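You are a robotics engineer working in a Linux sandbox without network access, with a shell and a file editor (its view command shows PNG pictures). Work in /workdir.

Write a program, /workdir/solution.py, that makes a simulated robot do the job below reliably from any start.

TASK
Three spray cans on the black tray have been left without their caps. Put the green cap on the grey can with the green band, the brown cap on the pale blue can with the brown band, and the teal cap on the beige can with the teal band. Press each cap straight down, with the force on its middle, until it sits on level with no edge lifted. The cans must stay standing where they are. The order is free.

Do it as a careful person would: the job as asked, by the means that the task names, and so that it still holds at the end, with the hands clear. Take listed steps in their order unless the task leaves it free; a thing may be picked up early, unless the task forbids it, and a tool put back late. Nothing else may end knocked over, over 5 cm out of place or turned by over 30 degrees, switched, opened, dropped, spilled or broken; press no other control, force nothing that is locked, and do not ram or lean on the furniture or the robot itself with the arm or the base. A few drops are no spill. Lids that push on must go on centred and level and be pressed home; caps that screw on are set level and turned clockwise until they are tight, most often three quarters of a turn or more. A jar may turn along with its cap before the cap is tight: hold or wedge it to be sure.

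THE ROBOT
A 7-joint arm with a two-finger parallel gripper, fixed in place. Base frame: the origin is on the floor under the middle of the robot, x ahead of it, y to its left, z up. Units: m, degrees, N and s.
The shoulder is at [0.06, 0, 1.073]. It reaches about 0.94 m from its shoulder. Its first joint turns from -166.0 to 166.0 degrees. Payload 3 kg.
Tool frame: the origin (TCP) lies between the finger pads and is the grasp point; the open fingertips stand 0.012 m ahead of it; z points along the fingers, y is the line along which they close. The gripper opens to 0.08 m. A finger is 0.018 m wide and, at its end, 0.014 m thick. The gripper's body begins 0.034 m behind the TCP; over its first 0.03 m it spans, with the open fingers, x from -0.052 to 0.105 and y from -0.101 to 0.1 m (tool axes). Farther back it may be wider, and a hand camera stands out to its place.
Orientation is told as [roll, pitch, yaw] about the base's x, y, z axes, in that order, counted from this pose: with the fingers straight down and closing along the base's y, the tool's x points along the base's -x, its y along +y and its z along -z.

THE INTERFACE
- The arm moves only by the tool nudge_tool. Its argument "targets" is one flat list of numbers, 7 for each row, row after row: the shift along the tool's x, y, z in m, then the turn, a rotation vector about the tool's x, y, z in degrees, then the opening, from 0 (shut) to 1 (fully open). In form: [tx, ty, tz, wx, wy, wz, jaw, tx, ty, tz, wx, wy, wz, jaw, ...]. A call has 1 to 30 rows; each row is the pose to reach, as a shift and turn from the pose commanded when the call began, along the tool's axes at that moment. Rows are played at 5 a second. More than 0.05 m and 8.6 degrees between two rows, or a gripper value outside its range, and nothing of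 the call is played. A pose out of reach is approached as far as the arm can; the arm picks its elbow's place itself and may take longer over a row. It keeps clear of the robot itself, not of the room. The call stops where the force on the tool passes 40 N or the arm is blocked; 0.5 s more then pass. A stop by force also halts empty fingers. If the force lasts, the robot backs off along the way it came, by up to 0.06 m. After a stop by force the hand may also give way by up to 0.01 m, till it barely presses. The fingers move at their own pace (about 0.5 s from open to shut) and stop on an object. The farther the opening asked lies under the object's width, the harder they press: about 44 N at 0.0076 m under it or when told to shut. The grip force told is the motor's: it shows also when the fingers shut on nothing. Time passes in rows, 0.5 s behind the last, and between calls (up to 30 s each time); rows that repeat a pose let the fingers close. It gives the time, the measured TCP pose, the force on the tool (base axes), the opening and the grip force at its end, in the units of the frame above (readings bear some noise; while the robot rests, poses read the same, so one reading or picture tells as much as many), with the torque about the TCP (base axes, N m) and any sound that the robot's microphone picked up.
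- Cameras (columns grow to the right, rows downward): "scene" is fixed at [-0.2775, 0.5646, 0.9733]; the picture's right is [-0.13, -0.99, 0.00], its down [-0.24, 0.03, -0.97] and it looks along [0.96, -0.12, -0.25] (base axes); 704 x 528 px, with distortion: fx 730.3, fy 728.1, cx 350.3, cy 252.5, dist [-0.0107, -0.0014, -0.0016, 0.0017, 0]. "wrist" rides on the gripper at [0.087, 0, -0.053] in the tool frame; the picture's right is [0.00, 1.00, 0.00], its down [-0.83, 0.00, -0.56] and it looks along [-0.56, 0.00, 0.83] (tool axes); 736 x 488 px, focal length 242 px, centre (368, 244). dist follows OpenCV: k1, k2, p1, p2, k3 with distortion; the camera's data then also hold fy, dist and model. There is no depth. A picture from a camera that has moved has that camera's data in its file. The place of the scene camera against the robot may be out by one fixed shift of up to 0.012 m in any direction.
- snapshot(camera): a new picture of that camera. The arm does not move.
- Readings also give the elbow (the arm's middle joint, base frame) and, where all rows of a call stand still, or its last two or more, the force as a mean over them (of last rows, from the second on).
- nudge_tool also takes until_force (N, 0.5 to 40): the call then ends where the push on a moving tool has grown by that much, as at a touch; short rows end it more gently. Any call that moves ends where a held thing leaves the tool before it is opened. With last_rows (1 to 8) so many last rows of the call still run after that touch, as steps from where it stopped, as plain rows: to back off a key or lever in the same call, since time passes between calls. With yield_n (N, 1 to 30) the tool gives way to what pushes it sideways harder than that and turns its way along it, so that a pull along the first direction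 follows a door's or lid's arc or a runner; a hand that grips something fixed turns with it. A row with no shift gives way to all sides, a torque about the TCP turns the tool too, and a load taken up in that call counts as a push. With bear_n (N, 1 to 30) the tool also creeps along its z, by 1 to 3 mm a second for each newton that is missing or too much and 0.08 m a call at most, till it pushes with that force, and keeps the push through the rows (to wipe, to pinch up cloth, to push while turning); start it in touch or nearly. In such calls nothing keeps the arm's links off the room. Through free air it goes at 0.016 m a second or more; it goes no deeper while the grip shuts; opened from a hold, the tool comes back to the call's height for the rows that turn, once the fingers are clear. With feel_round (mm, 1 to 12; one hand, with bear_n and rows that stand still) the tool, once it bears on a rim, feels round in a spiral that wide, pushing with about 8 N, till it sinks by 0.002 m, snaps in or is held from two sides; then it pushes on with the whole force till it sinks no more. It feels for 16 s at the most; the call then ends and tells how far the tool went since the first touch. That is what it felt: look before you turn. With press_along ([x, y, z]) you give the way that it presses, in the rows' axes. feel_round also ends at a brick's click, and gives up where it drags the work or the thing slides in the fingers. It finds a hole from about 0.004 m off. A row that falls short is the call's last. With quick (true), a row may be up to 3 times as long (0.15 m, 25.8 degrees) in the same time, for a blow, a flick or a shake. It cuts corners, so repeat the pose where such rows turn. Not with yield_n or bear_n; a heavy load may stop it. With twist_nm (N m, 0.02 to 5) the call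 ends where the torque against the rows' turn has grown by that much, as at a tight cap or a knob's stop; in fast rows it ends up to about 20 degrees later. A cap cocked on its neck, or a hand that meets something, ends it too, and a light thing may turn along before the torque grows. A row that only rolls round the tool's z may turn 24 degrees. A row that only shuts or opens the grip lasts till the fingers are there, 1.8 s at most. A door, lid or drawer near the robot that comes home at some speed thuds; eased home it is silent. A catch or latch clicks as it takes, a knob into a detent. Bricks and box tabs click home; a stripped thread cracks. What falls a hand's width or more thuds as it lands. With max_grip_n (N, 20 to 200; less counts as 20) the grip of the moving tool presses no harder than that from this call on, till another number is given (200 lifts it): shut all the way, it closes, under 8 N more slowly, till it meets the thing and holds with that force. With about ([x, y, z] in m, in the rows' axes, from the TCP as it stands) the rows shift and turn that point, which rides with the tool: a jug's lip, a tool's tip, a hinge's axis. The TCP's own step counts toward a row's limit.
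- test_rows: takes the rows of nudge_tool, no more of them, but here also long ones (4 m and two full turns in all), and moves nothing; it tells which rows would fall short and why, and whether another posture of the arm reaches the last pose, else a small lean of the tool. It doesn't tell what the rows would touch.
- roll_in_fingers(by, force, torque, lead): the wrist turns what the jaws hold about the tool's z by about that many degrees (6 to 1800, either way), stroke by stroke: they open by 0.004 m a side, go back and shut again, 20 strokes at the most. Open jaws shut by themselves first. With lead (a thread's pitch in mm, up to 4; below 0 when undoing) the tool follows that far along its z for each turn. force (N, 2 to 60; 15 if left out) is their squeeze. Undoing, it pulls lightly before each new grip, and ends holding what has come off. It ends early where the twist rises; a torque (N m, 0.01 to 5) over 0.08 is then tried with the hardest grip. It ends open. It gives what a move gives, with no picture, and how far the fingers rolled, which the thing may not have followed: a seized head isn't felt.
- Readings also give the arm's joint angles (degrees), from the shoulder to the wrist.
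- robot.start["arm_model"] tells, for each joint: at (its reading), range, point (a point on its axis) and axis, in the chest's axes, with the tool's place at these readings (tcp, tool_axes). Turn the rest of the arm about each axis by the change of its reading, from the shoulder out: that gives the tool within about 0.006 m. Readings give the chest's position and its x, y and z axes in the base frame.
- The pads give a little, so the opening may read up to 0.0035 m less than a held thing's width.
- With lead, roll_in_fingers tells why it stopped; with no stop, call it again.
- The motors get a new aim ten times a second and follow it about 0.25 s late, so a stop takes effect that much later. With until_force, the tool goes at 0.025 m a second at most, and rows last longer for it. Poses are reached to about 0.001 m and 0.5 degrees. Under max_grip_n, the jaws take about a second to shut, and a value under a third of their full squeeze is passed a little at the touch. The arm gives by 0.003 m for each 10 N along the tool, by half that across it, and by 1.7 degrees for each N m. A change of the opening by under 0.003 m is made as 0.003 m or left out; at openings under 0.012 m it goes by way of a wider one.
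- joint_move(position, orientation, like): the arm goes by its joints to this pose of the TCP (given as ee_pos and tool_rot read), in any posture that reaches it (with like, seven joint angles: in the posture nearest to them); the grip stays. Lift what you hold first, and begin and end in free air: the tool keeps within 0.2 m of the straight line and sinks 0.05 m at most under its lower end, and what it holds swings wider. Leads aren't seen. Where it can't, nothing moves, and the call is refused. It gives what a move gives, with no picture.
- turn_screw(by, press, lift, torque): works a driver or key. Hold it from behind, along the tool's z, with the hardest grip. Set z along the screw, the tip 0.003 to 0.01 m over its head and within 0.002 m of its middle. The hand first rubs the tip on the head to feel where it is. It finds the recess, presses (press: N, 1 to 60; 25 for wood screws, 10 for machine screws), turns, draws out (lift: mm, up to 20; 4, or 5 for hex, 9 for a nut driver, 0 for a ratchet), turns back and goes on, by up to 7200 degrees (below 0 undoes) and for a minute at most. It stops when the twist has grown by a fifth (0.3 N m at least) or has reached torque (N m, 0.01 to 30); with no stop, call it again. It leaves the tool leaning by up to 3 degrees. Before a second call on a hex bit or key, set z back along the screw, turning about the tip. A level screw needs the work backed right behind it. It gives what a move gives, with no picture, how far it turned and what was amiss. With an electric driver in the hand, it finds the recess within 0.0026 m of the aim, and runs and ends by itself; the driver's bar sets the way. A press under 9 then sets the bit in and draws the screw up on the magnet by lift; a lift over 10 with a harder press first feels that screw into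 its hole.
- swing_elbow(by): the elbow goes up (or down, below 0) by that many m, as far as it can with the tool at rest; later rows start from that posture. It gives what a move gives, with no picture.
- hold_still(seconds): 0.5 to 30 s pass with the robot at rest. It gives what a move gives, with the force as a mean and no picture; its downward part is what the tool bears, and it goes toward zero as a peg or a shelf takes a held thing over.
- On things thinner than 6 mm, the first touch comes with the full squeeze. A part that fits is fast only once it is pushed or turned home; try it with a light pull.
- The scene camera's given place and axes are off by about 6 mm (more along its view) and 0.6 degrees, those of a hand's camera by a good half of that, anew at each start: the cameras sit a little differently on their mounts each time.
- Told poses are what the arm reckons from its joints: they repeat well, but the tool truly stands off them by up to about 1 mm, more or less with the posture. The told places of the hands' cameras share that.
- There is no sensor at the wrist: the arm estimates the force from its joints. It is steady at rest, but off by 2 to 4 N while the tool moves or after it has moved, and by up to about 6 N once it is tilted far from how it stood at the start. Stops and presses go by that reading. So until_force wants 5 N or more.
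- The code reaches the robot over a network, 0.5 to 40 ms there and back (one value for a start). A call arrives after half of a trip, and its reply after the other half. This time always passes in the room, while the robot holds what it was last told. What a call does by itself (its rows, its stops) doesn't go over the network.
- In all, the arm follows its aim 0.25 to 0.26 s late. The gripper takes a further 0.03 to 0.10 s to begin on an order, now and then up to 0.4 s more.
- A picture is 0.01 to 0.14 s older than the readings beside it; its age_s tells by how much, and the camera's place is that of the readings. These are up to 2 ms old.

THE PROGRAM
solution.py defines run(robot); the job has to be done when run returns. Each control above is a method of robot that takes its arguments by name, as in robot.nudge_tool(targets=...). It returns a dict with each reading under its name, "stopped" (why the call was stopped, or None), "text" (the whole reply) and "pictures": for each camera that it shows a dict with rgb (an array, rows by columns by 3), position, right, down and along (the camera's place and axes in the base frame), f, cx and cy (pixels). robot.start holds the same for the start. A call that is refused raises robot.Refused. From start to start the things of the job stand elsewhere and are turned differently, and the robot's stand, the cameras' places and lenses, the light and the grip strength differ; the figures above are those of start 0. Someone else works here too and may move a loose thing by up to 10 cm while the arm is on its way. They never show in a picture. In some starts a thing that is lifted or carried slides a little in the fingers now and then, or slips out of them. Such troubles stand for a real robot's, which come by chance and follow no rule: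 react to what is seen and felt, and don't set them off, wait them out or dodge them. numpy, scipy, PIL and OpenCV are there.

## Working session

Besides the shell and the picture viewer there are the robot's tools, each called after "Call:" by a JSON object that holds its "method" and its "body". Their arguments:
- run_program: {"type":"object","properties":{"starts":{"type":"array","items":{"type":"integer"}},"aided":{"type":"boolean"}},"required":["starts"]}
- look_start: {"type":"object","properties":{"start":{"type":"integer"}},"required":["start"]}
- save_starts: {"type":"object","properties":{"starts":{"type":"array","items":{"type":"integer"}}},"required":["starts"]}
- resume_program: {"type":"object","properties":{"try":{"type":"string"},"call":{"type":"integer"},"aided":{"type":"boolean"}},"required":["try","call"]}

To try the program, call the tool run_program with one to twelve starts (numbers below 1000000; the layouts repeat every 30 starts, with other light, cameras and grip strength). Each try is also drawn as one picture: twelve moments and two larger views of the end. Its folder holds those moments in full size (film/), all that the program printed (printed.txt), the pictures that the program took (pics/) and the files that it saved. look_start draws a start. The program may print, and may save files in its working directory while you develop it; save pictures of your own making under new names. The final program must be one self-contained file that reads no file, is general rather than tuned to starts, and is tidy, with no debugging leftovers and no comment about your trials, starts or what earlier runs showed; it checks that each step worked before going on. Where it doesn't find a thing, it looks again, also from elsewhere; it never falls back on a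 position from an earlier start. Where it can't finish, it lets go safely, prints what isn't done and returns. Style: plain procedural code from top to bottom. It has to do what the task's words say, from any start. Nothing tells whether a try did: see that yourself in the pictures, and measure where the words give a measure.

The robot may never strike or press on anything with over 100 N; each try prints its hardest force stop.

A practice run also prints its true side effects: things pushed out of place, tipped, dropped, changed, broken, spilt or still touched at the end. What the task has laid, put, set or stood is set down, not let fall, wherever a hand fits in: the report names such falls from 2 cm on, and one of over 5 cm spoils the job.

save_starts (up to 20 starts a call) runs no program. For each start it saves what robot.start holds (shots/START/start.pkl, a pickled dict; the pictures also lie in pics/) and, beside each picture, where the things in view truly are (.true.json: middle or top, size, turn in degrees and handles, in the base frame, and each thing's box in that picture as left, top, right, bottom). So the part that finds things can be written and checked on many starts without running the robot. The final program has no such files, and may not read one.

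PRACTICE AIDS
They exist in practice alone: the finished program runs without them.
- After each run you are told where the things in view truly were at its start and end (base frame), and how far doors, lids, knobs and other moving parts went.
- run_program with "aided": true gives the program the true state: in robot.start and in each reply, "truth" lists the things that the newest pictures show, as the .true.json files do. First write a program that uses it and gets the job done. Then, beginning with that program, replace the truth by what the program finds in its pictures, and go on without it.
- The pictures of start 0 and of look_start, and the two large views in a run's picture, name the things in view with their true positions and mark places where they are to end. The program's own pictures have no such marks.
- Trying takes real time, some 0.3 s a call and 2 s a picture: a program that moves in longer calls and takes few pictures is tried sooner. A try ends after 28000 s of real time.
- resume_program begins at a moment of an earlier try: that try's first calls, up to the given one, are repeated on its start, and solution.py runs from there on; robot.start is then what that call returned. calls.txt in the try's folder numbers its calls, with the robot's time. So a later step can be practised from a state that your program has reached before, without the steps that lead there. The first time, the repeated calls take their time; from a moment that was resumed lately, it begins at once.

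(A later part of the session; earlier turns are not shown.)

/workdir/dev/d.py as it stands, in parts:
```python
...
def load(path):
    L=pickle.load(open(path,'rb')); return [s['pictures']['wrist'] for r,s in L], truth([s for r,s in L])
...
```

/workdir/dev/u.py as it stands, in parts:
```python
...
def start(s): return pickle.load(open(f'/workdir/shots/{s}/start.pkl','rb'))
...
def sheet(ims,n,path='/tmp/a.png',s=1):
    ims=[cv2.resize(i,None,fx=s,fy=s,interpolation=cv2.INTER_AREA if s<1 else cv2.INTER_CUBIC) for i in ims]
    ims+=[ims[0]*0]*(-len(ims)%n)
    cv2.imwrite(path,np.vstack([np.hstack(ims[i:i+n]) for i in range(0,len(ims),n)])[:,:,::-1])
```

```bash
cd /workdir; cat dev/m6.py dev/m7.py dev/xlog.py
```

```text
# ---------------------------------------------------------------- a close look at a cap

def cap_match(views, name, middles, axes, shells):
    """How well the outlines of caps with these middles and axes fit the views, from 0 to 1."""
    radius, half = RADIUS[name], CAP_HEIGHT[name] / 2
    arc, side = np.linspace(-0.94, 0.94, 16), np.linspace(-0.8, 0.7, 7)
    total = 0
    for view in views:
        towards = lens_pose(view)[0] - middles
        above = np.sum(towards * axes, 1, keepdims=True)
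        front = towards - above * axes
        spread = np.arccos(np.minimum(radius / np.linalg.norm(front, axis=1, keepdims=True), 1))
        angles = np.hstack([np.where(end * above > half, np.pi + (np.pi - spread) * arc, spread * arc) for end in (1, -1)]
                           + [sign * spread + 0 * side for sign in (1, -1)])[..., None]
        outward = np.cos(angles) * unit(front)[:, None] + np.sin(angles) * np.cross(axes, unit(front))[:, None]
        ends = np.repeat([1, -1, 0], [len(arc), len(arc), 2 * len(side)])[:, None]
        heights = np.r_[np.ones(len(arc)), -np.ones(len(arc)), side, side][:, None] * half
        bevel = (ends > 0) * 0.4 * BEVEL
        points = middles[:, None] + (radius - bevel) * outward + (heights - bevel) * axes[:, None]
        normals = unit(outward + ends * axes[:, None])
        for shell in shells:
            inner, outer = project(view, points - shell * normals), project(view, points + shell * normals)
            step = np.linalg.norm(read(view.rgb, inner) - read(view.rgb, outer), axis=-1)
            layer = getattr(view, name)
            fit = read(layer, inner) * (0.6 * step / (step + 12) + 0.4 * (1 - read(layer, outer)))
            seen = read(view.open, outer)
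            total = total + np.mean(seen * fit + (1 - seen) * 0.3, 1)
    return total / len(views) / len(shells)


def fit_cap(views, name, middle, axis, frame, shifts, turns):
    """The middle and axis of a cap that is within these shifts and turns, along the frame's axes, of a guess.

    Returns them with how well they fit.
    """
    def poses(values):
        return middle + values[:, :3] @ frame.T, Rotation.from_rotvec(values[:, 3:] @ frame.T, degrees=True).apply(axis)

    scale = np.linalg.norm(lens_pose(views[0])[0] - middle) / views[0].focal
    bounds = np.r_[shifts, turns] + 1e-6

    def score(values, stride):
        shells = (0.004,) if stride > 1 else (0.003, 1.5 * scale)
        return cap_match(views, name, *poses(values), shells) - 0.01 * np.sum((values / bounds) ** 2, 1)

    quality, values = search(score, -bounds, bounds)
    middles, axes = poses(values[None])
    return middles[0], axes[0], quality


def cap_corners(name, middle, axis):
    """Points round both ends of a cap."""
    turn = Rotation.align_vectors([axis], [UP])[0]
    return middle + turn.apply(np.vstack([ring(RADIUS[name], end * CAP_HEIGHT[name] / 2) for end in (1, -1)]))


def hide_held_cap(view):
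    """The view without the part that the cap in the hand covers."""
    if scene.held:
        hidden = np.zeros(view.open.shape, np.uint8)
        corners = cap_corners(scene.held.name, scene.held.middle, scene.held.axis)
        paint(hidden, view, view.place + corners @ view.axes.T, margin=8)
        view.open = view.open * (1 - hidden)
    return view


# ---------------------------------------------------------------- surveying

def must(stopped):
    """A move that was to run to its end."""
    if stopped:
        raise Trouble(stopped)


def safe_height():
    return tray.floor + TALLEST + 0.065


def rise():
    """Go straight up till hand and cap are above all things on the tray."""
    missing = safe_height() - pose_now()[2]
    if missing > 0.005:
        must(shift(missing * UP, step=0.03))


def travel(pose, height=None):
    """Go over the things on the tray to above a pose."""
    rise()
    must(move(np.r_[pose[:2], height or safe_height(), pose[3:]]))


def view_from(back, left, yaw, pitch, height):
    """Look with the camera over a place, which is told from the tray's middle along its axes."""
    angles = (bearing(tray.middle) + yaw, pitch, 0)
    place = tray.middle + (back, left, 0) @ tray_axes() - tool_axes(angles) @ LENS_PLACE
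    travel(within_reach([*place[:2], height, *angles]), height)
    return hide_held_cap(look())


def search_tray():
    """Look round from high up till the tray is found; its outline is then known roughly."""
    must(shift(max(SEARCH_HEIGHT - pose_now()[2], 0) * UP, step=0.03))
    views = []
    for bearings in ((50, 15), (-20, -55), (85, 120)):
        for angle in bearings:
            must(move(np.r_[(ARM_ROOT + 0.45 * heading(angle))[:2], SEARCH_HEIGHT, angle, 5, 0]))
            views.append(look())
        if find_tray(views[-2:]) > 0.12:
            tray.floor = min(tray.floor, SEARCH_HEIGHT - 0.35)
            closer = [view_from(*spot, SEARCH_HEIGHT - 0.04) for spot in HIGH_VIEWS]
            if find_tray(views[-2:] + closer) > 0.2:
                return views[-2:] + closer
    raise Trouble("the black tray was not found")


def survey(views=None):
    """Look at the tray from all round and renew all that is known of the things on it."""
    if views is None:
        jitter = np.r_[random.uniform(-0.02, 0.02, 2), 0, 0]
        views = [view_from(*spot + jitter, safe_height() + 0.15) for spot in HIGH_VIEWS]
    else:
        jitter = np.zeros(4)
    views = views + [view_from(*spot + jitter, safe_height()) for spot in LOW_VIEWS]
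    rim = (rim_outline, None, tray.middle)
    if scene.room is None:
        fit_outlines(views, [rim], calibrate=True, windows=(14, 8, 4))

    scene.caps, scene.cans, scene.loose = {}, {}, set()
    for name in NAMES:
        place, score = best_place(can_score(views, name), RADIUS[name])
        if score < 0.25:
            raise Trouble(f"the can for the {name} cap was not found")
        scene.cans[name] = place
        if name in scene.done or (scene.held and scene.held.name == name):
            continue
        top = place + ring(0.012, tray.floor + SHOULDER[name] + REST + CAP_HEIGHT[name])
        place, score = best_place(cap_score(views, name), RADIUS[name])
        if score > 0.5:
            scene.caps[name] = place
        elif vote(views, [name, "lit"], top).mean() > 0.7:
            scene.loose.add(name)
    things = ([(cap_outline, name, place) for name, place in scene.caps.items()]
              + [(can_outline, name, place) for name, place in scene.cans.items()])
    fit_outlines(views, [rim] + things, calibrate=scene.room is None, windows=(6, 3, 2))
    scene.room = room_around(map_heights(views))


def checked_look():
    """A new view, in which no known cap or can may be missing from its place."""
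    view = look()
    clear = hide_held_cap(SimpleNamespace(**vars(view)))
    for kind, things in (("cap", scene.caps), ("can", scene.cans)):
        for name, place in things.items():
            heights = [CAP_HEIGHT[name]] if kind == "cap" else [0.09, 0.11, 0.13]
            points = place + np.vstack([ring(0.6 * RADIUS[name], tray.floor + height) for height in heights])
            pixels = project(view, points)
            seen = read(clear.open, pixels) > 0.99
            bare = (read(view.lit, pixels) < 0.3) & (read(getattr(view, name), pixels) < 0.5)
            if seen.mean() > 0.5 and bare[seen].mean() > 0.4:
                raise Trouble(f"the {name} {kind} is no longer in its place")
    return view


# ---------------------------------------------------------------- taking a cap

def find_standing_cap(view, name, reach):
    """Measure anew a cap that stands on the tray within reach of its known place."""
    guess = scene.caps[name] + (tray.floor + CAP_HEIGHT[name] / 2) * UP
    middle, _, quality = fit_cap([view], name, guess, UP, np.eye(3), (reach, reach, 0), (0, 0, 0))
    if quality < 0.45:
        raise Trouble(f"the {name} cap does not stand where it was expected")
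    return middle * (1, 1, 0)


def approach(step, stop):
    """Come down, with checks on the way, to a height above a step's pose; returns the rest of the way."""
    travel(step.pose)
    set_jaws(step.opening)
    arm.reading = arm.robot.swing_elbow(by=0.3)
    for height in (0.13, stop):
        checked_look()
        must(move(step.pose + height * np.eye(6)[2], until_force=8))
    view = checked_look()
    correction = find_standing_cap(view, step.name, 0.012) - scene.caps[step.name]
    if np.linalg.norm(correction) > 0.006:
        raise Trouble(f"the {step.name} cap has moved")
    return step.pose[:3] + correction - view.place


def drag(step):
    """Slide a cap over the tray with a fingertip on its top."""
    rest = approach(step, 0.03)
    must(shift(rest + 0.008 * UP, until_force=8))
    if not shift(-0.016 * UP, step=0.002, until_force=5):
        raise Trouble(f"the finger did not meet the {step.name} cap")
    must(shift(-0.0025 * UP))
    stopped = shift(step.way, step=0.004)
    must(shift(0.04 * UP) or stopped)
    scene.caps[step.name] = scene.caps[step.name] + step.way
    scene.caps[step.name] = find_standing_cap(look(), step.name, 0.02)


def pick(step):
    """Grip a cap and lift it."""
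    name = step.name
    must(shift(approach(step, 0.04), step=0.005, until_force=8))
    set_jaws(0, max_grip_n=20)
    if abs(arm.reading["gripper_width"] - 2 * RADIUS[name]) > 0.006:
        set_jaws(step.opening)
        raise Trouble(f"the jaws did not close on the {name} cap")
    axes = tool_axes(step.pose[3:])
    middle = scene.caps.pop(name) + (tray.floor + CAP_HEIGHT[name] / 2) * UP
    scene.held = SimpleNamespace(name=name, middle=(middle - step.pose[:3]) @ axes, axis=UP @ axes, grip=step.pose)
    rise()


def measure_held_cap():
    """Look at how the cap sits in the hand; returns the view."""
    held, view = scene.held, checked_look()
    if arm.reading["gripper_width"] < RADIUS[held.name]:
        raise Trouble(f"the {held.name} cap has left the hand")
    middle, axis, quality = fit_cap([view], held.name, view.place + view.axes @ held.middle, view.axes @ held.axis,
                                    view.axes, (0.015, 0.006, 0.015), (12, 25, 0))
    if quality < 0.45:
        raise Trouble(f"the {held.name} cap is not seen well in the hand")
    held.middle, held.axis = (middle - view.place) @ view.axes, axis @ view.axes
    return view


# ---------------------------------------------------------------- putting a cap on

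def best_yaw(poses_for, opening, capped):
    """Of the poses that differ by their yaw, one with room enough that is near the present one."""
    now = pose_now()
    poses = poses_for(np.r_[now[3], bearing(now[:3]) + np.arange(-110, 200, 5)])
    rooms = clearance(room_with(scene.caps, capped), poses, opening)
    best = np.argmax(np.minimum(rooms, AMPLE_ROOM + 0.004) - 2e-5 * abs(poses[:, 3] - now[3]))
    return poses[best] if rooms[best] >= LEAST_ROOM else None


def setting_pose():
    """The pose in which the held cap rests level on its can."""
    held = scene.held
    name, axis = held.name, held.axis
    middle = scene.cans[name] + (tray.floor + SHOULDER[name] + REST + CAP_HEIGHT[name] / 2) * UP

    def poses_for(yaws):
        angles = np.c_[yaws, np.tile(np.degrees([np.arcsin(axis[0]), np.arctan2(axis[1], -axis[2])]), (len(yaws), 1))]
        return np.c_[middle - tool_axes(angles) @ held.middle, angles]

    pose = best_yaw(poses_for, 2 * RADIUS[name] + GRIP_PLAY, scene.done | scene.loose)
    if pose is None:
        raise Trouble(f"there is no room to put the {name} cap on")
    return pose


def confirm_can(view, name):
    """Check that a can's outline is where it should be."""
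    place = scene.cans[name].copy()
    share = fit_outlines([hide_held_cap(view)], [(can_outline, name, place)], windows=(12, 4, 2))[0]
    if share > 0.2 and np.linalg.norm(place - scene.cans[name]) > 0.006:
        raise Trouble(f"the can for the {name} cap has moved")


def set_on_can():
    """Carry the held cap over its can, lower it till it rests there and let go."""
    name = scene.held.name
    measure_held_cap()
    travel(setting_pose())
    confirm_can(measure_held_cap(), name)
    for _ in range(4):
        pose = setting_pose()
        if abs(pose[3] - pose_now()[3]) > 1:
            travel(pose)
        must(move(pose + 0.045 * np.eye(6)[2], step=0.015))
        view = measure_held_cap()
        rest = setting_pose() - np.r_[view.place, pose_now()[3:]]
        if np.linalg.norm(rest[:2]) < 0.005 and np.linalg.norm(rest[3:]) < 4:
            break
    else:
        raise Trouble(f"the {name} cap does not stay put in the hand")
    must(shift(rest[:3] * (1, 1, 0)))
    stopped = shift((rest[2] - 0.001) * UP, step=0.004, until_force=5)
    if stopped and pose_now()[2] > view.place[2] + rest[2] + 0.01:
        raise Trouble(f"the {name} cap met something above its seat")
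    set_jaws(2 * RADIUS[name] + GRIP_PLAY)
    scene.held = None
    scene.loose.add(name)
    must(shift(0.045 * UP))


def find_cap_on_can(name):
    """Measure a cap that sits on its can; returns the middle of its top, its tilt and the view."""
    view = checked_look()
    guess = scene.cans[name] + (tray.floor + SHOULDER[name] + REST + CAP_HEIGHT[name] / 2) * UP
    middle, axis, quality = fit_cap([view], name, guess, UP, np.eye(3), (0.008, 0.008, 0.006), (10, 10, 0))
    if quality < 0.45:
        raise Trouble(f"the {name} cap is not seen on its can")
    return middle + axis * CAP_HEIGHT[name] / 2, np.degrees(np.arccos(min(axis[2], 1))), view


def press(name):
    """Press a cap home with the shut fingertips on the middle of its top."""
    top = scene.cans[name] + (tray.floor + SHOULDER[name] + REST + CAP_HEIGHT[name]) * UP
    for lean in (0, 6, 12, 18):
        def poses_for(yaws):
            pitches = -lean * np.sign(np.cos(np.radians(yaws - bearing(top))))
            angles = np.c_[yaws, pitches, 0 * yaws]
            tips = np.c_[0.008 * np.sign(pitches) * -1, 0 * yaws, 0.012 + 0 * yaws]
            return np.c_[top - np.einsum("nij,nj->ni", tool_axes(angles), tips), angles]

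        pose = best_yaw(poses_for, 0, scene.done | scene.loose - {name})
        if pose is not None:
            break
    else:
        raise Trouble(f"there is no room to press the {name} cap")
    if abs(pose[3] - pose_now()[3]) > 1:
        travel(pose)
    must(move(pose + 0.04 * np.eye(6)[2], step=0.015))
    seen, _, view = find_cap_on_can(name)
    set_jaws(0)
    must(shift(pose[:3] + (seen - top) * (0.5, 0.5, 0) + 0.012 * UP - view.place, until_force=8))
    if not shift(-0.02 * UP, step=0.002, until_force=5):
        raise Trouble(f"the fingers did not meet the {name} cap")

    touch, idle, snapped = pose_now()[:3], arm.reading["force"][2], 0
    for _ in range(30):
        drift = (pose_now()[:3] - touch) * (1, 1, 0)
        stopped = shift(-0.0015 * UP - 0.4 * drift)
        snapped += bool(snapped or "snap" in arm.reading["text"])
        if stopped or snapped > 2 or arm.reading["force"][2] > 36:
            break
    must(shift(0.03 * UP - (pose_now()[:3] - touch) * 0, step=0.006))
    must(shift(0.035 * UP))
    set_jaws(FULL_OPENING)
    if not snapped:
        raise Trouble(f"the {name} cap did not snap home")
    _, tilt, _ = find_cap_on_can(name)
    scene.loose.remove(name)
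    scene.done.add(name)


# ---------------------------------------------------------------- the job

def next_step():
    """Do what comes next."""
    if scene.held:
        set_on_can()
    elif scene.loose:
        press(min(scene.loose))
    else:
        steps = plan_steps()
        if not steps:
            raise Trouble("no cap is seen that can be reached")
        if hasattr(steps[0], "stroke"):
            drag(steps[0].stroke)
        else:
            pick(steps[0])


def back_off():
    """Rise from wherever a step ended, and find out whether the hand still holds its cap."""
    for _ in range(3):
        shift(max(safe_height() - pose_now()[2], 0) * UP)
    if arm.reading["gripper_width"] < 0.03:
        scene.held = None
    if not scene.held:
        set_jaws(FULL_OPENING)


def run(robot):
    arm.robot, arm.reading = robot, robot.start
    views, stale, troubles = search_tray(), True, 0
    for _ in range(60):
        if len(scene.done) == len(NAMES) or troubles > 5:
            break
        try:
            if stale:
                first, views = views, None
                survey(first)
                stale = False
            next_step()
        except Trouble as trouble:
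            print("Looking again:", trouble)
            stale, troubles = True, troubles + 1
            back_off()
    back_off()
    for name in NAMES:
        if name not in scene.done:
            print(f"Not done: the {name} cap is not pressed onto its can.")


# ---- dev tracing
import pickle, time, traceback
LOG=[]; TR=open('trace.txt','w')
def note(*a): print(*a,file=TR,flush=True)
def mm(x): return str((np.asarray(x)*1000).round(1).tolist()).replace(' ','')
def look():
    s=arm.robot.snapshot(camera="wrist"); LOG.append((arm.reading,s)); note('  look',len(LOG)-1)
    return make_view(s["pictures"]["wrist"], arm.reading["gripper_width"])
def wrap(name,after=None,before=None):
    f=globals()[name]
    def g(*a,**k):
        if before: note(name,before(*a,**k))
        r=f(*a,**k)
        if after: note('  '+name,after(r,*a,**k))
        return r
    globals()[name]=g
def sdesc(st): return '%s %s r%.0f %s'%(st.name,'' if st.way is None else mm((tray_axes()@st.way)[:2]),st.room*1000,np.round(st.pose[3:]-[tray.yaw,0,0]).astype(int).tolist())
wrap('pick',before=sdesc); wrap('drag',before=sdesc); wrap('press',before=lambda n:n); wrap('set_on_can',before=lambda:scene.held.name); wrap('back_off',before=lambda:'')
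wrap('fit_cap',lambda r,v,n,m,a,fr,*_:'%s d%s tilt%.1f q%.2f'%(n,mm((r[0]-m)@fr),np.degrees(np.arccos(min(r[1]@a,1))),r[2]))
wrap('best_place',lambda r,*a:'%.2f'%r[1]); wrap('find_tray',lambda r,*a:'%.2f floor %.3f'%(r,tray.floor))
wrap('survey',lambda r,*a:'floor %.4f cam %s caps %s cans %s loose %s'%(tray.floor,mm(camera.error),{n:mm(p[:2]) for n,p in scene.caps.items()},{n:mm(p[:2]) for n,p in scene.cans.items()},scene.loose))
wrap('play',lambda r,rows,**k:'%d %s F%s w%.4f %s %s'%(len(rows),mm(arm.reading['ee_pos']),str(arm.reading['force']).replace(' ',''),arm.reading['gripper_width'],(r or '')[:70],[l for l in arm.reading['text'].split('\n') if 'heard' in l] or ''))
_fo=fit_outlines
def fit_outlines(views,things,**k):
    p=things[-1][2].copy(); r=_fo(views,things,**k); note('  fit_outlines',r.round(2),mm(things[-1][2]-p)); return r
_run=run
def run(robot):
    t0=time.process_time()
    try: _run(robot)
    finally:
        note('cpu',time.process_time()-t0); pickle.dump(LOG,open('log.pkl','wb'))
```

```bash
cd /workdir; ls runs/011_start32 runs/011_start32/film; cut -c1-200 runs/011_start32/trace.txt | head -120
```

```text
runs/011_start32:
calls.txt
film
film.png
log.pkl
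pics
printed.txt
solution.py
trace.txt

runs/011_start32/film:
00_0s.png
01_22s.png
02_34s.png
03_52s.png
04_73s.png
05_92s.png
06_108s.png
07_130s.png
08_156s.png
09_187s.png
10_210s.png
11_233s.png
  play 4 [27.0,390.4,1040.7] F[0.1,0.9,1.4] w0.0801  
  play 10 [349.5,344.7,1039.7] F[-0.5,-0.2,0.7] w0.0801  
  look 0
  play 8 [495.3,116.9,1040.2] F[-3.0,0.3,0.9] w0.0801  
  look 1
  find_tray 0.22 floor 0.510
  play 14 [329.3,552.3,999.4] F[-1.5,-0.4,3.2] w0.0801  
  look 2
  play 18 [464.6,456.0,999.5] F[-1.0,1.3,2.4] w0.0801  
  look 3
  play 16 [436.6,571.8,1000.4] F[1.6,0.7,2.7] w0.0801  
  look 4
  find_tray 0.30 floor 0.555
  play 5 [417.1,638.9,840.1] F[1.3,1.2,1.6] w0.0801  
  look 5
  play 4 [528.8,606.0,840.1] F[-0.3,1.4,2.4] w0.0801  
  look 6
  play 4 [586.9,541.0,840.4] F[-0.6,1.7,3.8] w0.0801  
  look 7
  play 10 [515.8,508.9,840.1] F[-0.6,0.9,1.9] w0.0801  
  look 8
  play 8 [456.7,522.5,838.8] F[-0.1,-1.1,2.1] w0.0801  
  look 9
  play 7 [382.8,526.3,841.1] F[0.1,0.0,2.2] w0.0801  
  look 10
  play 11 [395.2,613.3,839.4] F[0.3,-0.6,0.4] w0.0801  
  look 11
  fit_outlines [0.47] [4.5,4.0,0.0]
  best_place 0.57
  best_place 0.80
  best_place 0.74
  best_place 0.90
  best_place 0.72
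  best_place 0.89
  fit_outlines [0.5  0.79 0.89 0.92 0.81 0.8  0.87] [1.8,0.5,0.0]
  survey floor 0.5659 cam [1.1,-2.0,-3.7,-0.8,4.8,0.1] caps {'green': '[522.7,621.2]', 'brown': '[588.8,567.4]', 'teal': '[462.6,575.5]'} cans {'green': '[313.1,642.5]', 'brown': '[445.7,449.7]', 'tea
pick green  r12 [41, -28, 0]
  play 1 [394.7,612.8,850.8] F[0.3,1.2,0.7] w0.0801  
  play 19 [522.6,620.6,851.1] F[-0.6,0.6,0.7] w0.0801  
  play 3 [522.8,620.3,850.9] F[-0.9,0.4,1.0] w0.0619  
  look 12
  play 4 [523.4,619.5,738.7] F[0.5,1.0,1.6] w0.0619  
  look 13
  play 3 [521.9,619.9,647.9] F[0.0,0.4,4.1] w0.0619  
  look 14
  fit_cap green d[0.3,0.6,-0.0] tilt0.0 q0.69
  play 8 [530.0,628.6,624.0] F[-0.1,0.3,-0.5] w0.0619 stopped in row 8: the arm was blocked (hand on something outside); the ['heard: click']
back_off 
  play 12 [530.2,627.5,847.5] F[1.1,0.1,0.5] w0.0619  
  play 1 [530.2,627.9,851.3] F[2.2,2.6,1.2] w0.0619  
  play 1 [530.1,627.9,851.1] F[2.1,2.6,1.1] w0.0619  
  play 3 [530.1,627.9,851.2] F[2.2,2.6,1.3] w0.0801  
  play 19 [382.4,597.1,1001.1] F[-0.4,0.9,2.1] w0.0801  
  look 15
  play 18 [520.2,505.7,1000.4] F[-1.3,-0.2,2.0] w0.0801  
  look 16
  play 16 [490.6,619.4,1001.7] F[0.0,1.2,0.0] w0.0801  
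  look 17
  play 5 [430.9,644.7,849.7] F[-0.7,-0.5,2.1] w0.0801  
  look 18
  play 4 [541.0,614.2,851.0] F[-0.4,0.3,1.6] w0.0801  
  look 19
  play 4 [602.0,547.6,851.8] F[-1.2,0.8,1.0] w0.0801  
  look 20
  play 10 [529.2,517.2,850.3] F[-0.6,1.3,2.2] w0.0801  
  look 21
  play 9 [470.9,529.8,850.6] F[0.0,1.9,3.1] w0.0801  
  look 22
  play 7 [397.1,532.1,851.1] F[-0.7,-1.2,1.9] w0.0801  
  look 23
  play 11 [409.1,620.7,850.3] F[0.4,-1.0,2.2] w0.0801  
  look 24
  best_place 0.47
  best_place 0.85
  best_place 0.68
  best_place 0.91
  best_place 0.67
  best_place 0.93
  fit_outlines [0.48 0.81 0.87 0.92 0.74 0.74 0.87] [1.7,-0.3,0.0]
  survey floor 0.5659 cam [1.1,-2.0,-3.7,-0.8,4.8,0.1] caps {'green': '[524.5,621.6]', 'brown': '[588.8,567.1]', 'teal': '[462.7,575.2]'} cans {'green': '[313.1,642.4]', 'brown': '[445.7,449.6]', 'tea
pick green  r13 [45, -31, -1]
  play 20 [524.3,620.2,851.6] F[0.3,1.4,0.5] w0.0801  
  play 3 [524.4,620.0,851.6] F[1.4,1.7,1.2] w0.0619  
  look 25
  play 4 [524.7,619.6,739.2] F[1.7,0.2,3.3] w0.0619  
  look 26
  play 3 [524.4,620.1,649.6] F[0.4,0.6,2.7] w0.0619  
  look 27
  fit_cap green d[-0.1,0.8,-0.0] tilt0.0 q0.66
  play 9 [524.9,621.7,608.9] F[1.0,0.0,3.3] w0.0619  
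  play 3 [525.1,621.6,609.1] F[1.1,-0.4,3.0] w0.0520  
  play 9 [523.4,622.4,851.3] F[0.7,0.9,1.2] w0.0520  
set_on_can green
  look 28
  fit_cap green d[-0.9,0.9,-0.8] tilt7.8 q0.62
back_off 
  play 1 [523.8,622.1,851.0] F[0.5,1.1,1.6] w0.0520  
  play 1 [523.8,622.1,850.9] F[0.5,1.1,1.6] w0.0520  
  play 1 [523.8,622.1,851.0] F[0.5,1.1,1.5] w0.0520  
  play 20 [369.4,573.3,1000.9] F[-0.6,0.1,0.1] w0.0520  
  look 29
  play 18 [506.7,480.9,1000.8] F[-1.5,2.0,1.5] w0.0520  
  look 30
  play 16 [475.5,595.4,1001.3] F[0.1,0.4,2.0] w0.0520  
  look 31
  play 5 [417.8,621.4,850.4] F[-1.2,1.5,3.4] w0.0520  
  look 32
  play 4 [528.4,590.2,851.5] F[0.5,0.5,1.9] w0.0520  
  look 33
  play 4 [589.3,523.9,851.8] F[-0.8,1.8,2.1] w0.0520  
  look 34
  play 10 [516.5,492.3,849.7] F[-0.7,1.7,1.5] w0.0520  
  look 35
  play 9 [457.4,505.7,851.3] F[-0.1,0.3,0.8] w0.0520  
  look 36
  play 7 [383.4,508.8,850.8] F[0.3,0.4,0.7] w0.0520  
  look 37
  play 11 [396.8,595.8,850.8] F[1.0,2.4,2.8] w0.0520  
  look 38
  best_place 0.46
```

```bash
cd /workdir; cat dev/u.py dev/d.py dev/t6.py dev/mk.sh
```

```text
import numpy as np, cv2, pickle, json
from scipy.spatial.transform import Rotation as Rot
R0=np.diag([-1.,1,-1])
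def toolR(r): return Rot.from_euler('xyz',r['tool_rot'],degrees=True).as_matrix()@R0
def proj(p,X):
    X=np.asarray(X,float); d=X-np.asarray(p['position'])
    x=d@np.asarray(p['right']); y=d@np.asarray(p['down']); z=d@np.asarray(p['along'])
    x=x/z;y=y/z
    if 'dist' in p:
        k1,k2,p1,p2,k3=p['dist']; r2=x*x+y*y; s=1+k1*r2+k2*r2*r2+k3*r2**3
        x,y=x*s+2*p1*x*y+p2*(r2+2*x*x), y*s+p1*(r2+2*y*y)+2*p2*x*y
    return np.stack([p['f']*x+p['cx'],p.get('fy',p['f'])*y+p['cy']],-1)
def start(s): return pickle.load(open(f'/workdir/shots/{s}/start.pkl','rb'))
def truth(log):
    T={}
    for r in log:
        for t in r.get('truth',[]): T.setdefault(t['name'],t)
    return T
def sheet(ims,n,path='/tmp/a.png',s=1):
    ims=[cv2.resize(i,None,fx=s,fy=s,interpolation=cv2.INTER_AREA if s<1 else cv2.INTER_CUBIC) for i in ims]
    ims+=[ims[0]*0]*(-len(ims)%n)
    cv2.imwrite(path,np.vstack([np.hstack(ims[i:i+n]) for i in range(0,len(ims),n)])[:,:,::-1])
import sys,glob; sys.path.insert(0,'/workdir/dev')
from u import *
np.set_printoptions(precision=3,suppress=True,linewidth=170)
lay=pickle.load(open('/workdir/dev/lay.pkl','rb'))
CAN={'green':'foot spray can','brown':'sheen spray can','teal':'dry shampoo can'}
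def load(path):
    L=pickle.load(open(path,'rb')); return [s['pictures']['wrist'] for r,s in L], truth([s for r,s in L])
import sol as S
SETS={int(p.split('start')[1].split('/')[0]):p for p in sorted(glob.glob('/workdir/runs/008_*/log.pkl')+glob.glob('/workdir/runs/010_*/log.pkl')) if not('008_start18' in p or '008_start19' in p)}
def views(k):
    P,T=load(SETS[k]); S.camera.gain=None; S.camera.error=np.zeros(6)
    return [S.make_view(p,.08) for p in P],T
def true_tray(k):
    a,t,_=lay[k%30]; t=t+(0,.008*(a==0),0); return a,t,t+S.heading(a)*.0365+S.heading(a+90)*.0595
"""closed-loop planning on true geometry, all layouts"""
from d import *
import feas, time
def desc(st): return '%s:%s r%.0f %s'%(st.name[0],'G' if st.way is None else 'D(%.0f,%.0f)'%tuple((S.tray_axes()@st.way)[:2]*1000),st.room*1000,str(np.round(st.pose[3:]-[S.tray.yaw,0,0]).astype(int).tolist()).replace(' ',''))
import t1
V,T,S.scene.caps,S.scene.cans=t1.survey(50,False); ROOM=S.room_around(S.map_heights(V))
def setup(k):
    a,t,c=true_tray(k); S.tray.middle=c; S.tray.yaw=a; S.tray.floor=.566; A=S.tray_axes(); S.scene.room=ROOM
    S.scene.caps={n:t+np.array([u,v,0])@A for n,(u,v,_,_) in feas.CAPS.items()}; S.scene.cans={n:np.r_[lay[k][2][i],0] for n,(i,_,_) in feas.CANS.items()}; S.scene.done=set()
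for k in map(int,sys.argv[1:]):
    setup(k); t0=time.time(); o=[]
    while S.scene.caps and len(o)<14:
        st=S.plan_steps()
        if not st: break
        st=getattr(st[0],'stroke',st[0]); o.append(desc(st))
        if st.way is None: del S.scene.caps[st.name]; S.scene.done.add(st.name)
        else: S.scene.caps[st.name]=S.scene.caps[st.name]+st.way
    print(k,'FAIL' if S.scene.caps else 'ok','%.0fs'%(time.time()-t0),' '.join(o),flush=True)
#!/bin/bash
# mk.sh [extra files] : concatenates modules into solution.py
cd /workdir; cat dev/m[0-9].py "$@" > solution.py; cat dev/m[0-9].py > dev/sol.py; python -m py_compile solution.py
```

```bash
cd /workdir; cat > /tmp/v.py <<'E'
import sys; sys.path.insert(0,'dev')
from u import *
L=pickle.load(open(sys.argv[1]+'/log.pkl','rb'))
idx=[int(a) for a in sys.argv[2].split(',')]
sheet([L[i][1]['pictures']['wrist']['rgb'] for i in idx],2,s=float(sys.argv[3]) if len(sys.argv)>3 else 1)
for i in idx: print(i,L[i][0]['ee_pos'],L[i][0]['tool_rot'],[ (k,L[i][0][k]) for k in L[i][0] if 'joint' in k or 'elbow' in k])
E
cp /tmp/v.py dev/v.py; python dev/v.py runs/011_start32 13,14,27,28; cat runs/011_start32/calls.txt | cut -c1-250 | sed -n 28,40p; cat runs/011_start32/printed.txt | head
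```

```text
13 [0.5234, 0.6195, 0.7387] [-0.4, -28.4, 86.0] [('joint angles', [42.6, 62.2, 13.3, 81.3, 21.3, 15.5, -58.8]), ('elbow', [0.281, 0.2279, 1.1488]), ("joints allow a turn about the tool's z of", [200.0, -200.0])]
14 [0.5219, 0.6199, 0.6479] [-0.4, -28.4, 85.6] [('joint angles', [43.2, 76.3, 14.1, 69.6, 19.5, 13.2, -59.7]), ('elbow', [0.2841, 0.238, 1.0701]), ("joints allow a turn about the tool's z of", [200.0, -190.0])]
27 [0.5244, 0.6201, 0.6496] [-0.8, -31.0, 90.4] [('joint angles', [45.6, 76.1, 11.2, 67.6, 36.6, 16.2, -77.7]), ('elbow', [0.2769, 0.244, 1.0708]), ("joints allow a turn about the tool's z of", [210.0, -180.0])]
28 [0.5234, 0.6224, 0.8513] [-0.8, -31.0, 90.4] [('joint angles', [48.5, 47.8, 5.1, 87.1, 37.3, 24.6, -70.5]), ('elbow', [0.2458, 0.2218, 1.2242]), ("joints allow a turn about the tool's z of", [200.0, -190.0])]
28 46.1 s nudge_tool
29 46.9 s swing_elbow
30 46.9 s snapshot
31 52.0 s nudge_tool
32 52.0 s snapshot
33 56.2 s nudge_tool
34 56.3 s snapshot
35 58.8 s nudge_tool
36 61.8 s nudge_tool
37 62.5 s nudge_tool
38 63.2 s nudge_tool
39 64.6 s nudge_tool
40 68.9 s nudge_tool
Looking again: stopped in row 8: the arm was blocked (hand on something outside); the commanded pose is now the measured one
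Looking again: there is no room to put the green cap on
Looking again: the can for the teal cap was not found
Looking again: the can for the teal cap was not found
Looking again: the can for the teal cap was not found
Looking again: the can for the teal cap was not found
Not done: the green cap is not pressed onto its can.
Not done: the brown cap is not pressed onto its can.
Not done: the teal cap is not pressed onto its can.
```

View /tmp/a.png

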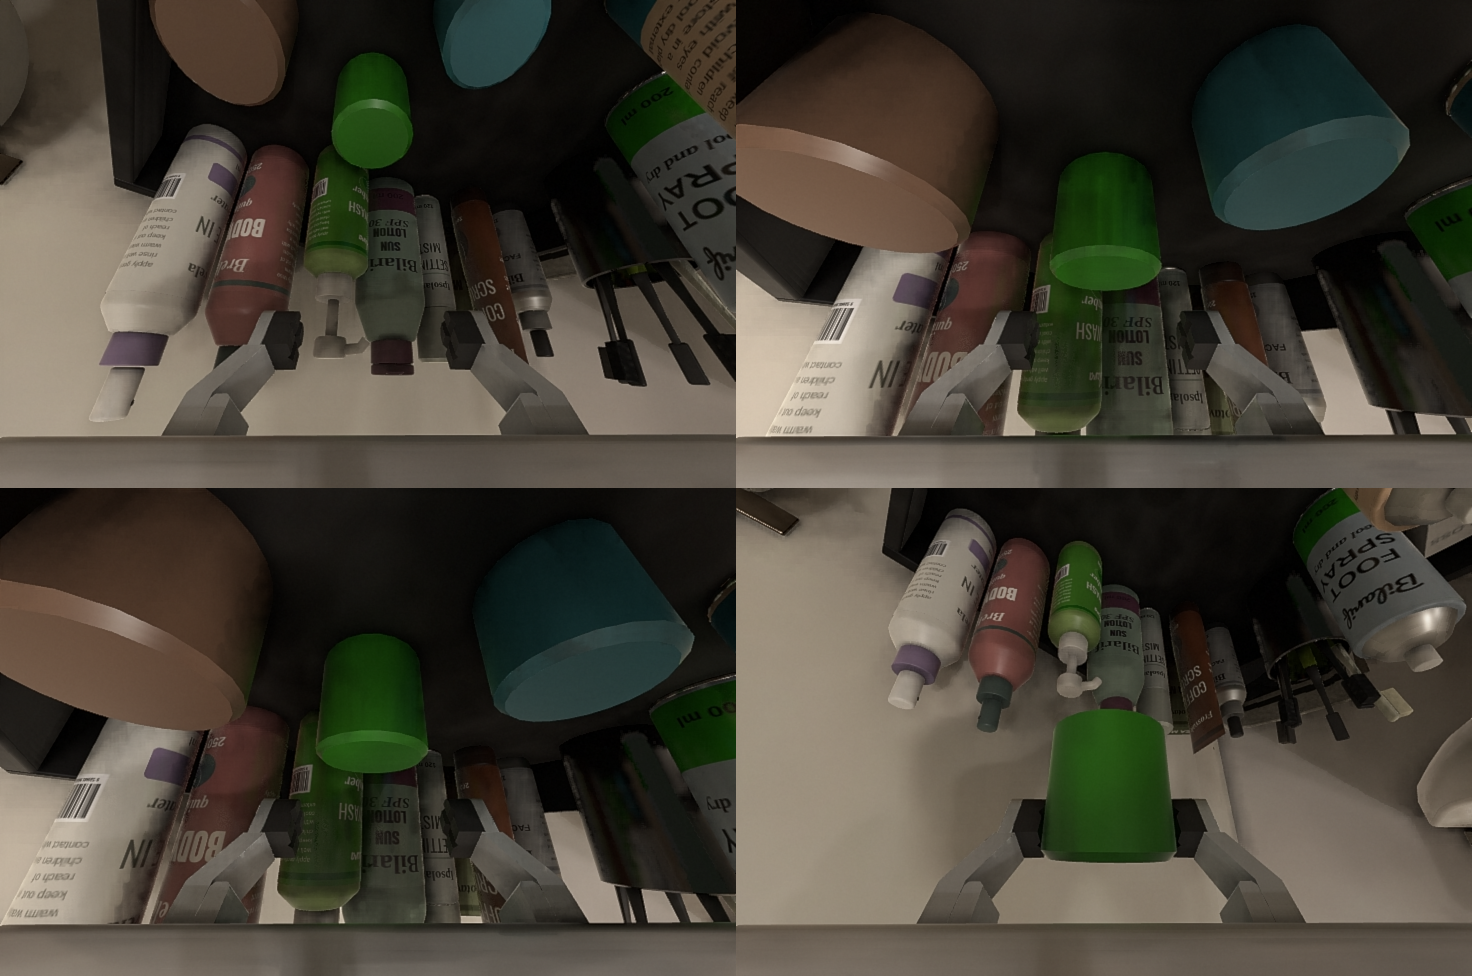

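```bash
cd /workdir; cat > /tmp/k.py <<'E'
from d import *
st=start(2); am=st['arm_model']; print(am); print({k:st[k] for k in st if k not in('pictures','text','arm_model','truth')})
E
cd dev; PYTHONPATH=. python /tmp/k.py | cut -c1-2500; cat model.py; cat feas2.py | head -60
```

```text
import numpy as np
from scipy.spatial import ConvexHull
def skin(corners, step=0.008):
    corners=np.asarray(corners,float); out=[]
    for a,b,c in corners[ConvexHull(corners).simplices]:
        n=int(max(np.linalg.norm(a-b),np.linalg.norm(b-c),np.linalg.norm(a-c))/step*1.5)+1
        i,j=np.mgrid[:n+1,:n+1].reshape(2,-1); k=i+j<=n
        out.append(a+np.outer(i[k]/n,b-a)+np.outer(j[k]/n,c-a))
    out=np.vstack([corners]+out)
    return out[np.unique(np.round(out/step).astype(int),axis=0,return_index=True)[1]]
def slab(x0,x1,y0,y1,z): return [(x,y,z) for x in(x0,x1) for y in(y0,y1)]
A=np.linspace(0,2*np.pi,20,endpoint=False); C,S,O=np.cos(A),np.sin(A),np.ones(20)
def disc(r,z,x=0): return np.c_[x+r*C,r*S,z*O].tolist()
def wheel(r,y): return np.c_[r*C,y*O,r*S].tolist()
HULLS=[slab(-.018,.018,-.094,.094,-.034)+slab(-.016,.016,-.101,.1,-.044)+slab(-.0316,.0316,-.03,.03,-.09)+slab(-.024,.024,-.104,.1,-.09)+slab(-.022,.022,-.095,.095,-.102),
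 slab(-.052,-.03,-.02,.02,-.04)+slab(-.052,-.03,-.02,.02,-.08),
 [(x,y,z) for x,z in((.070,-.058),(.092,-.043),(.106,-.063),(.084,-.078)) for y in(-.014,.014)],
 slab(.02,.02,-.005,.005,-.086)+slab(.02,.02,-.005,.005,-.097)+slab(.08,.08,-.005,.005,-.06)+slab(.08,.08,-.005,.005,-.071),
 disc(.044,-.1)+disc(.044,-.155)+slab(-.03,.03,-.092,-.05,-.102)+slab(-.03,.03,-.092,-.05,-.125),
 slab(-.012,.012,.04,.101,-.1)+slab(-.012,.012,.04,.098,-.127)]
FINGER=[slab(-.009,.009,0,.014,.012)+slab(-.009,.009,0,.015,-.006), slab(-.009,.009,.005,.015,-.006)+slab(-.0105,.0105,.008,.0264,-.027)+slab(-.0105,.0105,.008,.0264,-.034)]
# wrist frame: x towards the tool's axis, y along joint 6, z along the tool
LINK6=[wheel(.05,.044)+wheel(.05,-.04)+wheel(.04,-.056)+disc(.044,.051,.088)+disc(.044,-.06,.088)]
LINK5=[wheel(.052,.045)+wheel(.053,.10)+wheel(.04,.128), wheel(.05,.06)+wheel(.04,.12)+[(-.14,y,z) for y in(.06,.11) for z in(-.03,.03)]]
import sys; sys.path.insert(0,'/workdir/dev')
import feas
from feas import *
def wrist(P,R):
    z=R[:,:,2]; P7=P-.207*z; f=un(P7-SH)
    for _ in range(4):
        a6=un(np.cross(f,z)); n=np.cross(z,a6); W=P7-.088*n
        d=np.linalg.norm(W-SH,axis=1); e=(W-SH)/d[:,None]
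        up=un(np.array([0,0,1.])-e*e[:,2:]); b=np.arccos(np.clip((.3928**2+d*d-.3266**2)/(2*.3928*d),-1,1))[:,None]+.2116
        f=e*np.cos(b)-up*np.sin(b)
    return W,d,np.stack([n,a6,z],-1),np.stack([f,a6,np.cross(f,a6)],-1)
def signed(w):
    lo,D,t,M=w; D=np.where(D>0,D,G/2-ni.distance_transform_edt(D<0)*G).astype(np.float32); return lo,D,t,M
TIP=FING[:,2]>0.0
def total(w,P,R,half,k=1,tipslack=0.):
    W,d,F6,F5=wrist(P,R); c=(.7185-d)*3+.01; y=R[:,:,1]*np.reshape(half,(-1,1))
    for pts,p,r,sl in ((HAND,P,R,0),(L6,W,F6,0),(L5,W,F5,0),(FING,P+y,R,tipslack),(FING*[1,-1,1],P-y,R,tipslack)):
        c=np.minimum(c,clear(w,pts[::k],p,r)+sl)
    return c
rng=np.random.default_rng(0)
def best(fn,lo,hi,n=3000):
    lo,hi=np.array(lo,float),np.array(hi,float); X=rng.uniform(lo,hi,(n,len(lo))); s=fn(X,4)
    X=X[np.argsort(-s)[:24]]; s=fn(X,1)
    for sg in (.06,.04,.03,.02,.01,.005):
        Y=np.clip(X[:,None]+rng.normal(size=(len(X),16,len(lo)))*sg*(hi-lo),lo,hi); t=fn(Y.reshape(-1,len(lo)),1).reshape(len(X),-1)
        j=t.argmax(1); i=np.arange(len(X)); b=t[i,j]>s; X[b]=Y[i,j][b]; s[b]=t[i,j][b]
        k=np.argsort(-s)[:max(6,len(X)*3//4)]; X,s=X[k],s[k]
    return s[0],X[0]
def rot(s,E): return Rot.from_euler('ZYX',E+[lay[s][0],0,0],degrees=True).as_matrix()@R0
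def grasp(s,w,cap,roll=0,off=0):
    u,v,r,z=cap; p=w[2]+w[3]@[u,v,z-.002]
    def fn(X,k):
        R=rot(s,X[:,:3]); x=un(R[:,:,0]*[1,1,0]); lead=.012*(R[:,:,2]*x).sum(1)
        return np.minimum(total(w,p+x*(X[:,3]-lead*.5)[:,None],R,r+.005,k,.003),.015)-2e-5*abs(X[:,1])-1e-4*abs(X[:,2])-.1*abs(X[:,3])
    c,x=best(fn,[-100,-50,-roll,-off],[260,50,roll,off]); return round(c*1000),np.round(x*[1,1,1,1000]).astype(int).tolist()
def touch(s,w,cap,d=(-1,0)):
    u,v,r,z=cap; p=w[2]+w[3]@[u-.006*d[0],v-.006*d[1],z]
    def fn(X,k):
        R=rot(s,X[:,:3]); half=abs(X[:,3]); sg=np.sign(X[:,3])
        low=np.c_[-.007*np.tanh(R[:,2,0]*20),sg*(half+.007)-.006*np.tanh(R[:,2,1]*20),.012+0*sg]
        c=total(w,p-np.einsum('nij,nj->ni',R,low),R,half,k,.003)
        other=(R[:,2,1]*sg>0)&(half<.028)
        return np.minimum(np.where(other,-.02,c),.015)-2e-5*np.hypot(X[:,1],X[:,2])
    c,x=best(fn,[-100,-45,-45,-.04],[260,45,45,.04],6000); return round(c*1000),np.round(x*[1,1,1,1000]).astype(int).tolist()
if __name__=='__main__':
  for s in map(int,sys.argv[1:]):
    for n in ('green','brown'):
      o=[]
      for done,skip in (((),()),((),('teal',)),(('teal',),())):
        w=signed(world(s,done,(n,)+skip))
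        o.append('G %s P %s T %s'%(grasp(s,w,CAPS[n])[0],grasp(s,w,CAPS[n],10,.011),touch(s,w,CAPS[n])))
      print(s,n,' | '.join(o).replace(',',''),flush=True)Traceback (most recent call last):
  File "/tmp/k.py", line 1, in <module>
    from d import *
  File "/workdir/dev/d.py", line 2, in <module>
    from u import *
  File "/workdir/dev/u.py", line 1, in <module>
    import numpy as np, cv2, pickle, json
ModuleNotFoundError: No module named 'cv2'
```

View /workdir/runs/011_start32/film.png

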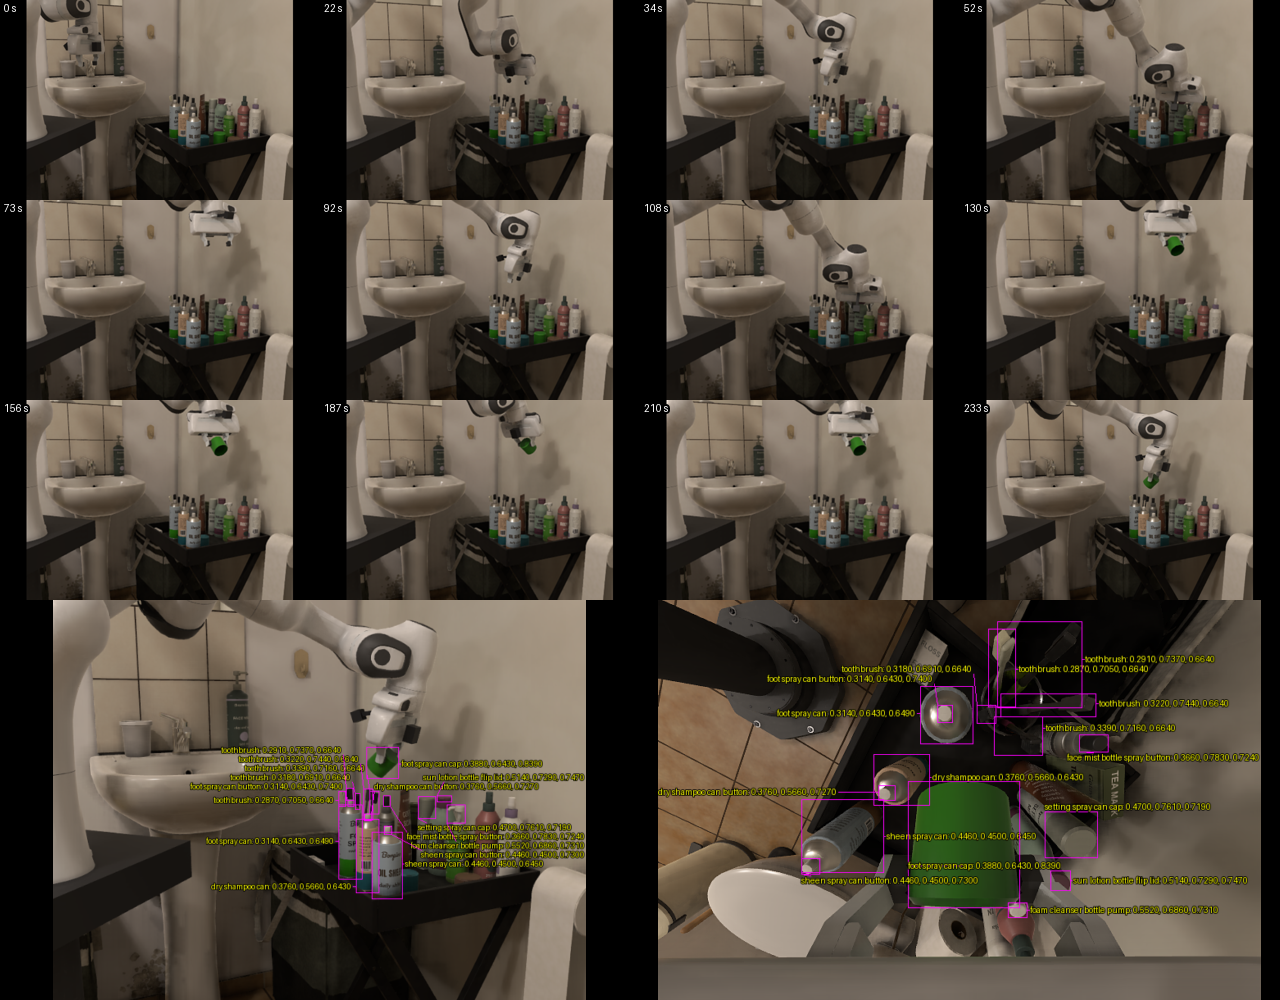

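```bash
cd /workdir/dev; cat > k.py <<'E'
from d import *
st=start(2); am=st['arm_model']; print(am); print({k:st[k] for k in st if k not in('pictures','text','arm_model','truth')})
E
python k.py | cut -c1-2500; echo $PYTHONPATH
```

```text
{'at': [59.74, -3.04, 0.0, 154.75, 0.05, 28.31, 59.68], 'range': [[-164.0, 164.0], [-99.0, 99.0], [-164.0, 164.0], [6.0, 174.0], [-164.0, 164.0], [-33.0, 179.0], [-209.0, 119.0]], 'point': [[0.06, 0.0, 0.0], [0.06, 0.0, 0.0], [0.0516, -0.0145, 0.3156], [0.0931, 0.0567, 0.3199], [0.2214, 0.2766, 0.0209], [0.2214, 0.2766, 0.0209], [0.2657, 0.3526, -0.0861]], 'axis': [[0.0, 0.0, 1.0], [-0.8637, 0.5039, 0.0], [-0.0267, -0.0458, 0.9986], [-0.8637, 0.5039, 0.0], [0.2388, 0.4093, -0.8806], [-0.8634, 0.5046, 0.0004], [-0.0005, -0.0001, -1.0]], 'slides': [False, False, False, False, False, False, False], 'tcp': [0.2657, 0.3526, -0.1861], 'tool_axes': [[-1.0, -0.0002, 0.0005], [-0.0002, 1.0, -0.0001], [-0.0005, -0.0001, -1.0]]}
{'stopped': None, 'time_s': 0.0, 'ee_pos': [0.2658, 0.3526, 0.8871], 'tool_rot': [0.0, 0.0, 0.0], 'force': [0.0, 0.0, 0.0], 'torque': [0.0, 0.0, 0.0], 'gripper_width': 0.0799, 'grasp_force': 0.0, 'joint angles': [59.7, -3.0, 0.0, 154.8, 0.0, 28.3, 59.7], 'elbow': [0.0929, 0.057, 1.3929], 'chest position': [0.0001, -0.0001, 1.0729], 'chest axes': [[1.0, -0.0002, 0.0], [0.0002, 1.0, 0.0], [0.0, 0.0, 1.0]]}
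```

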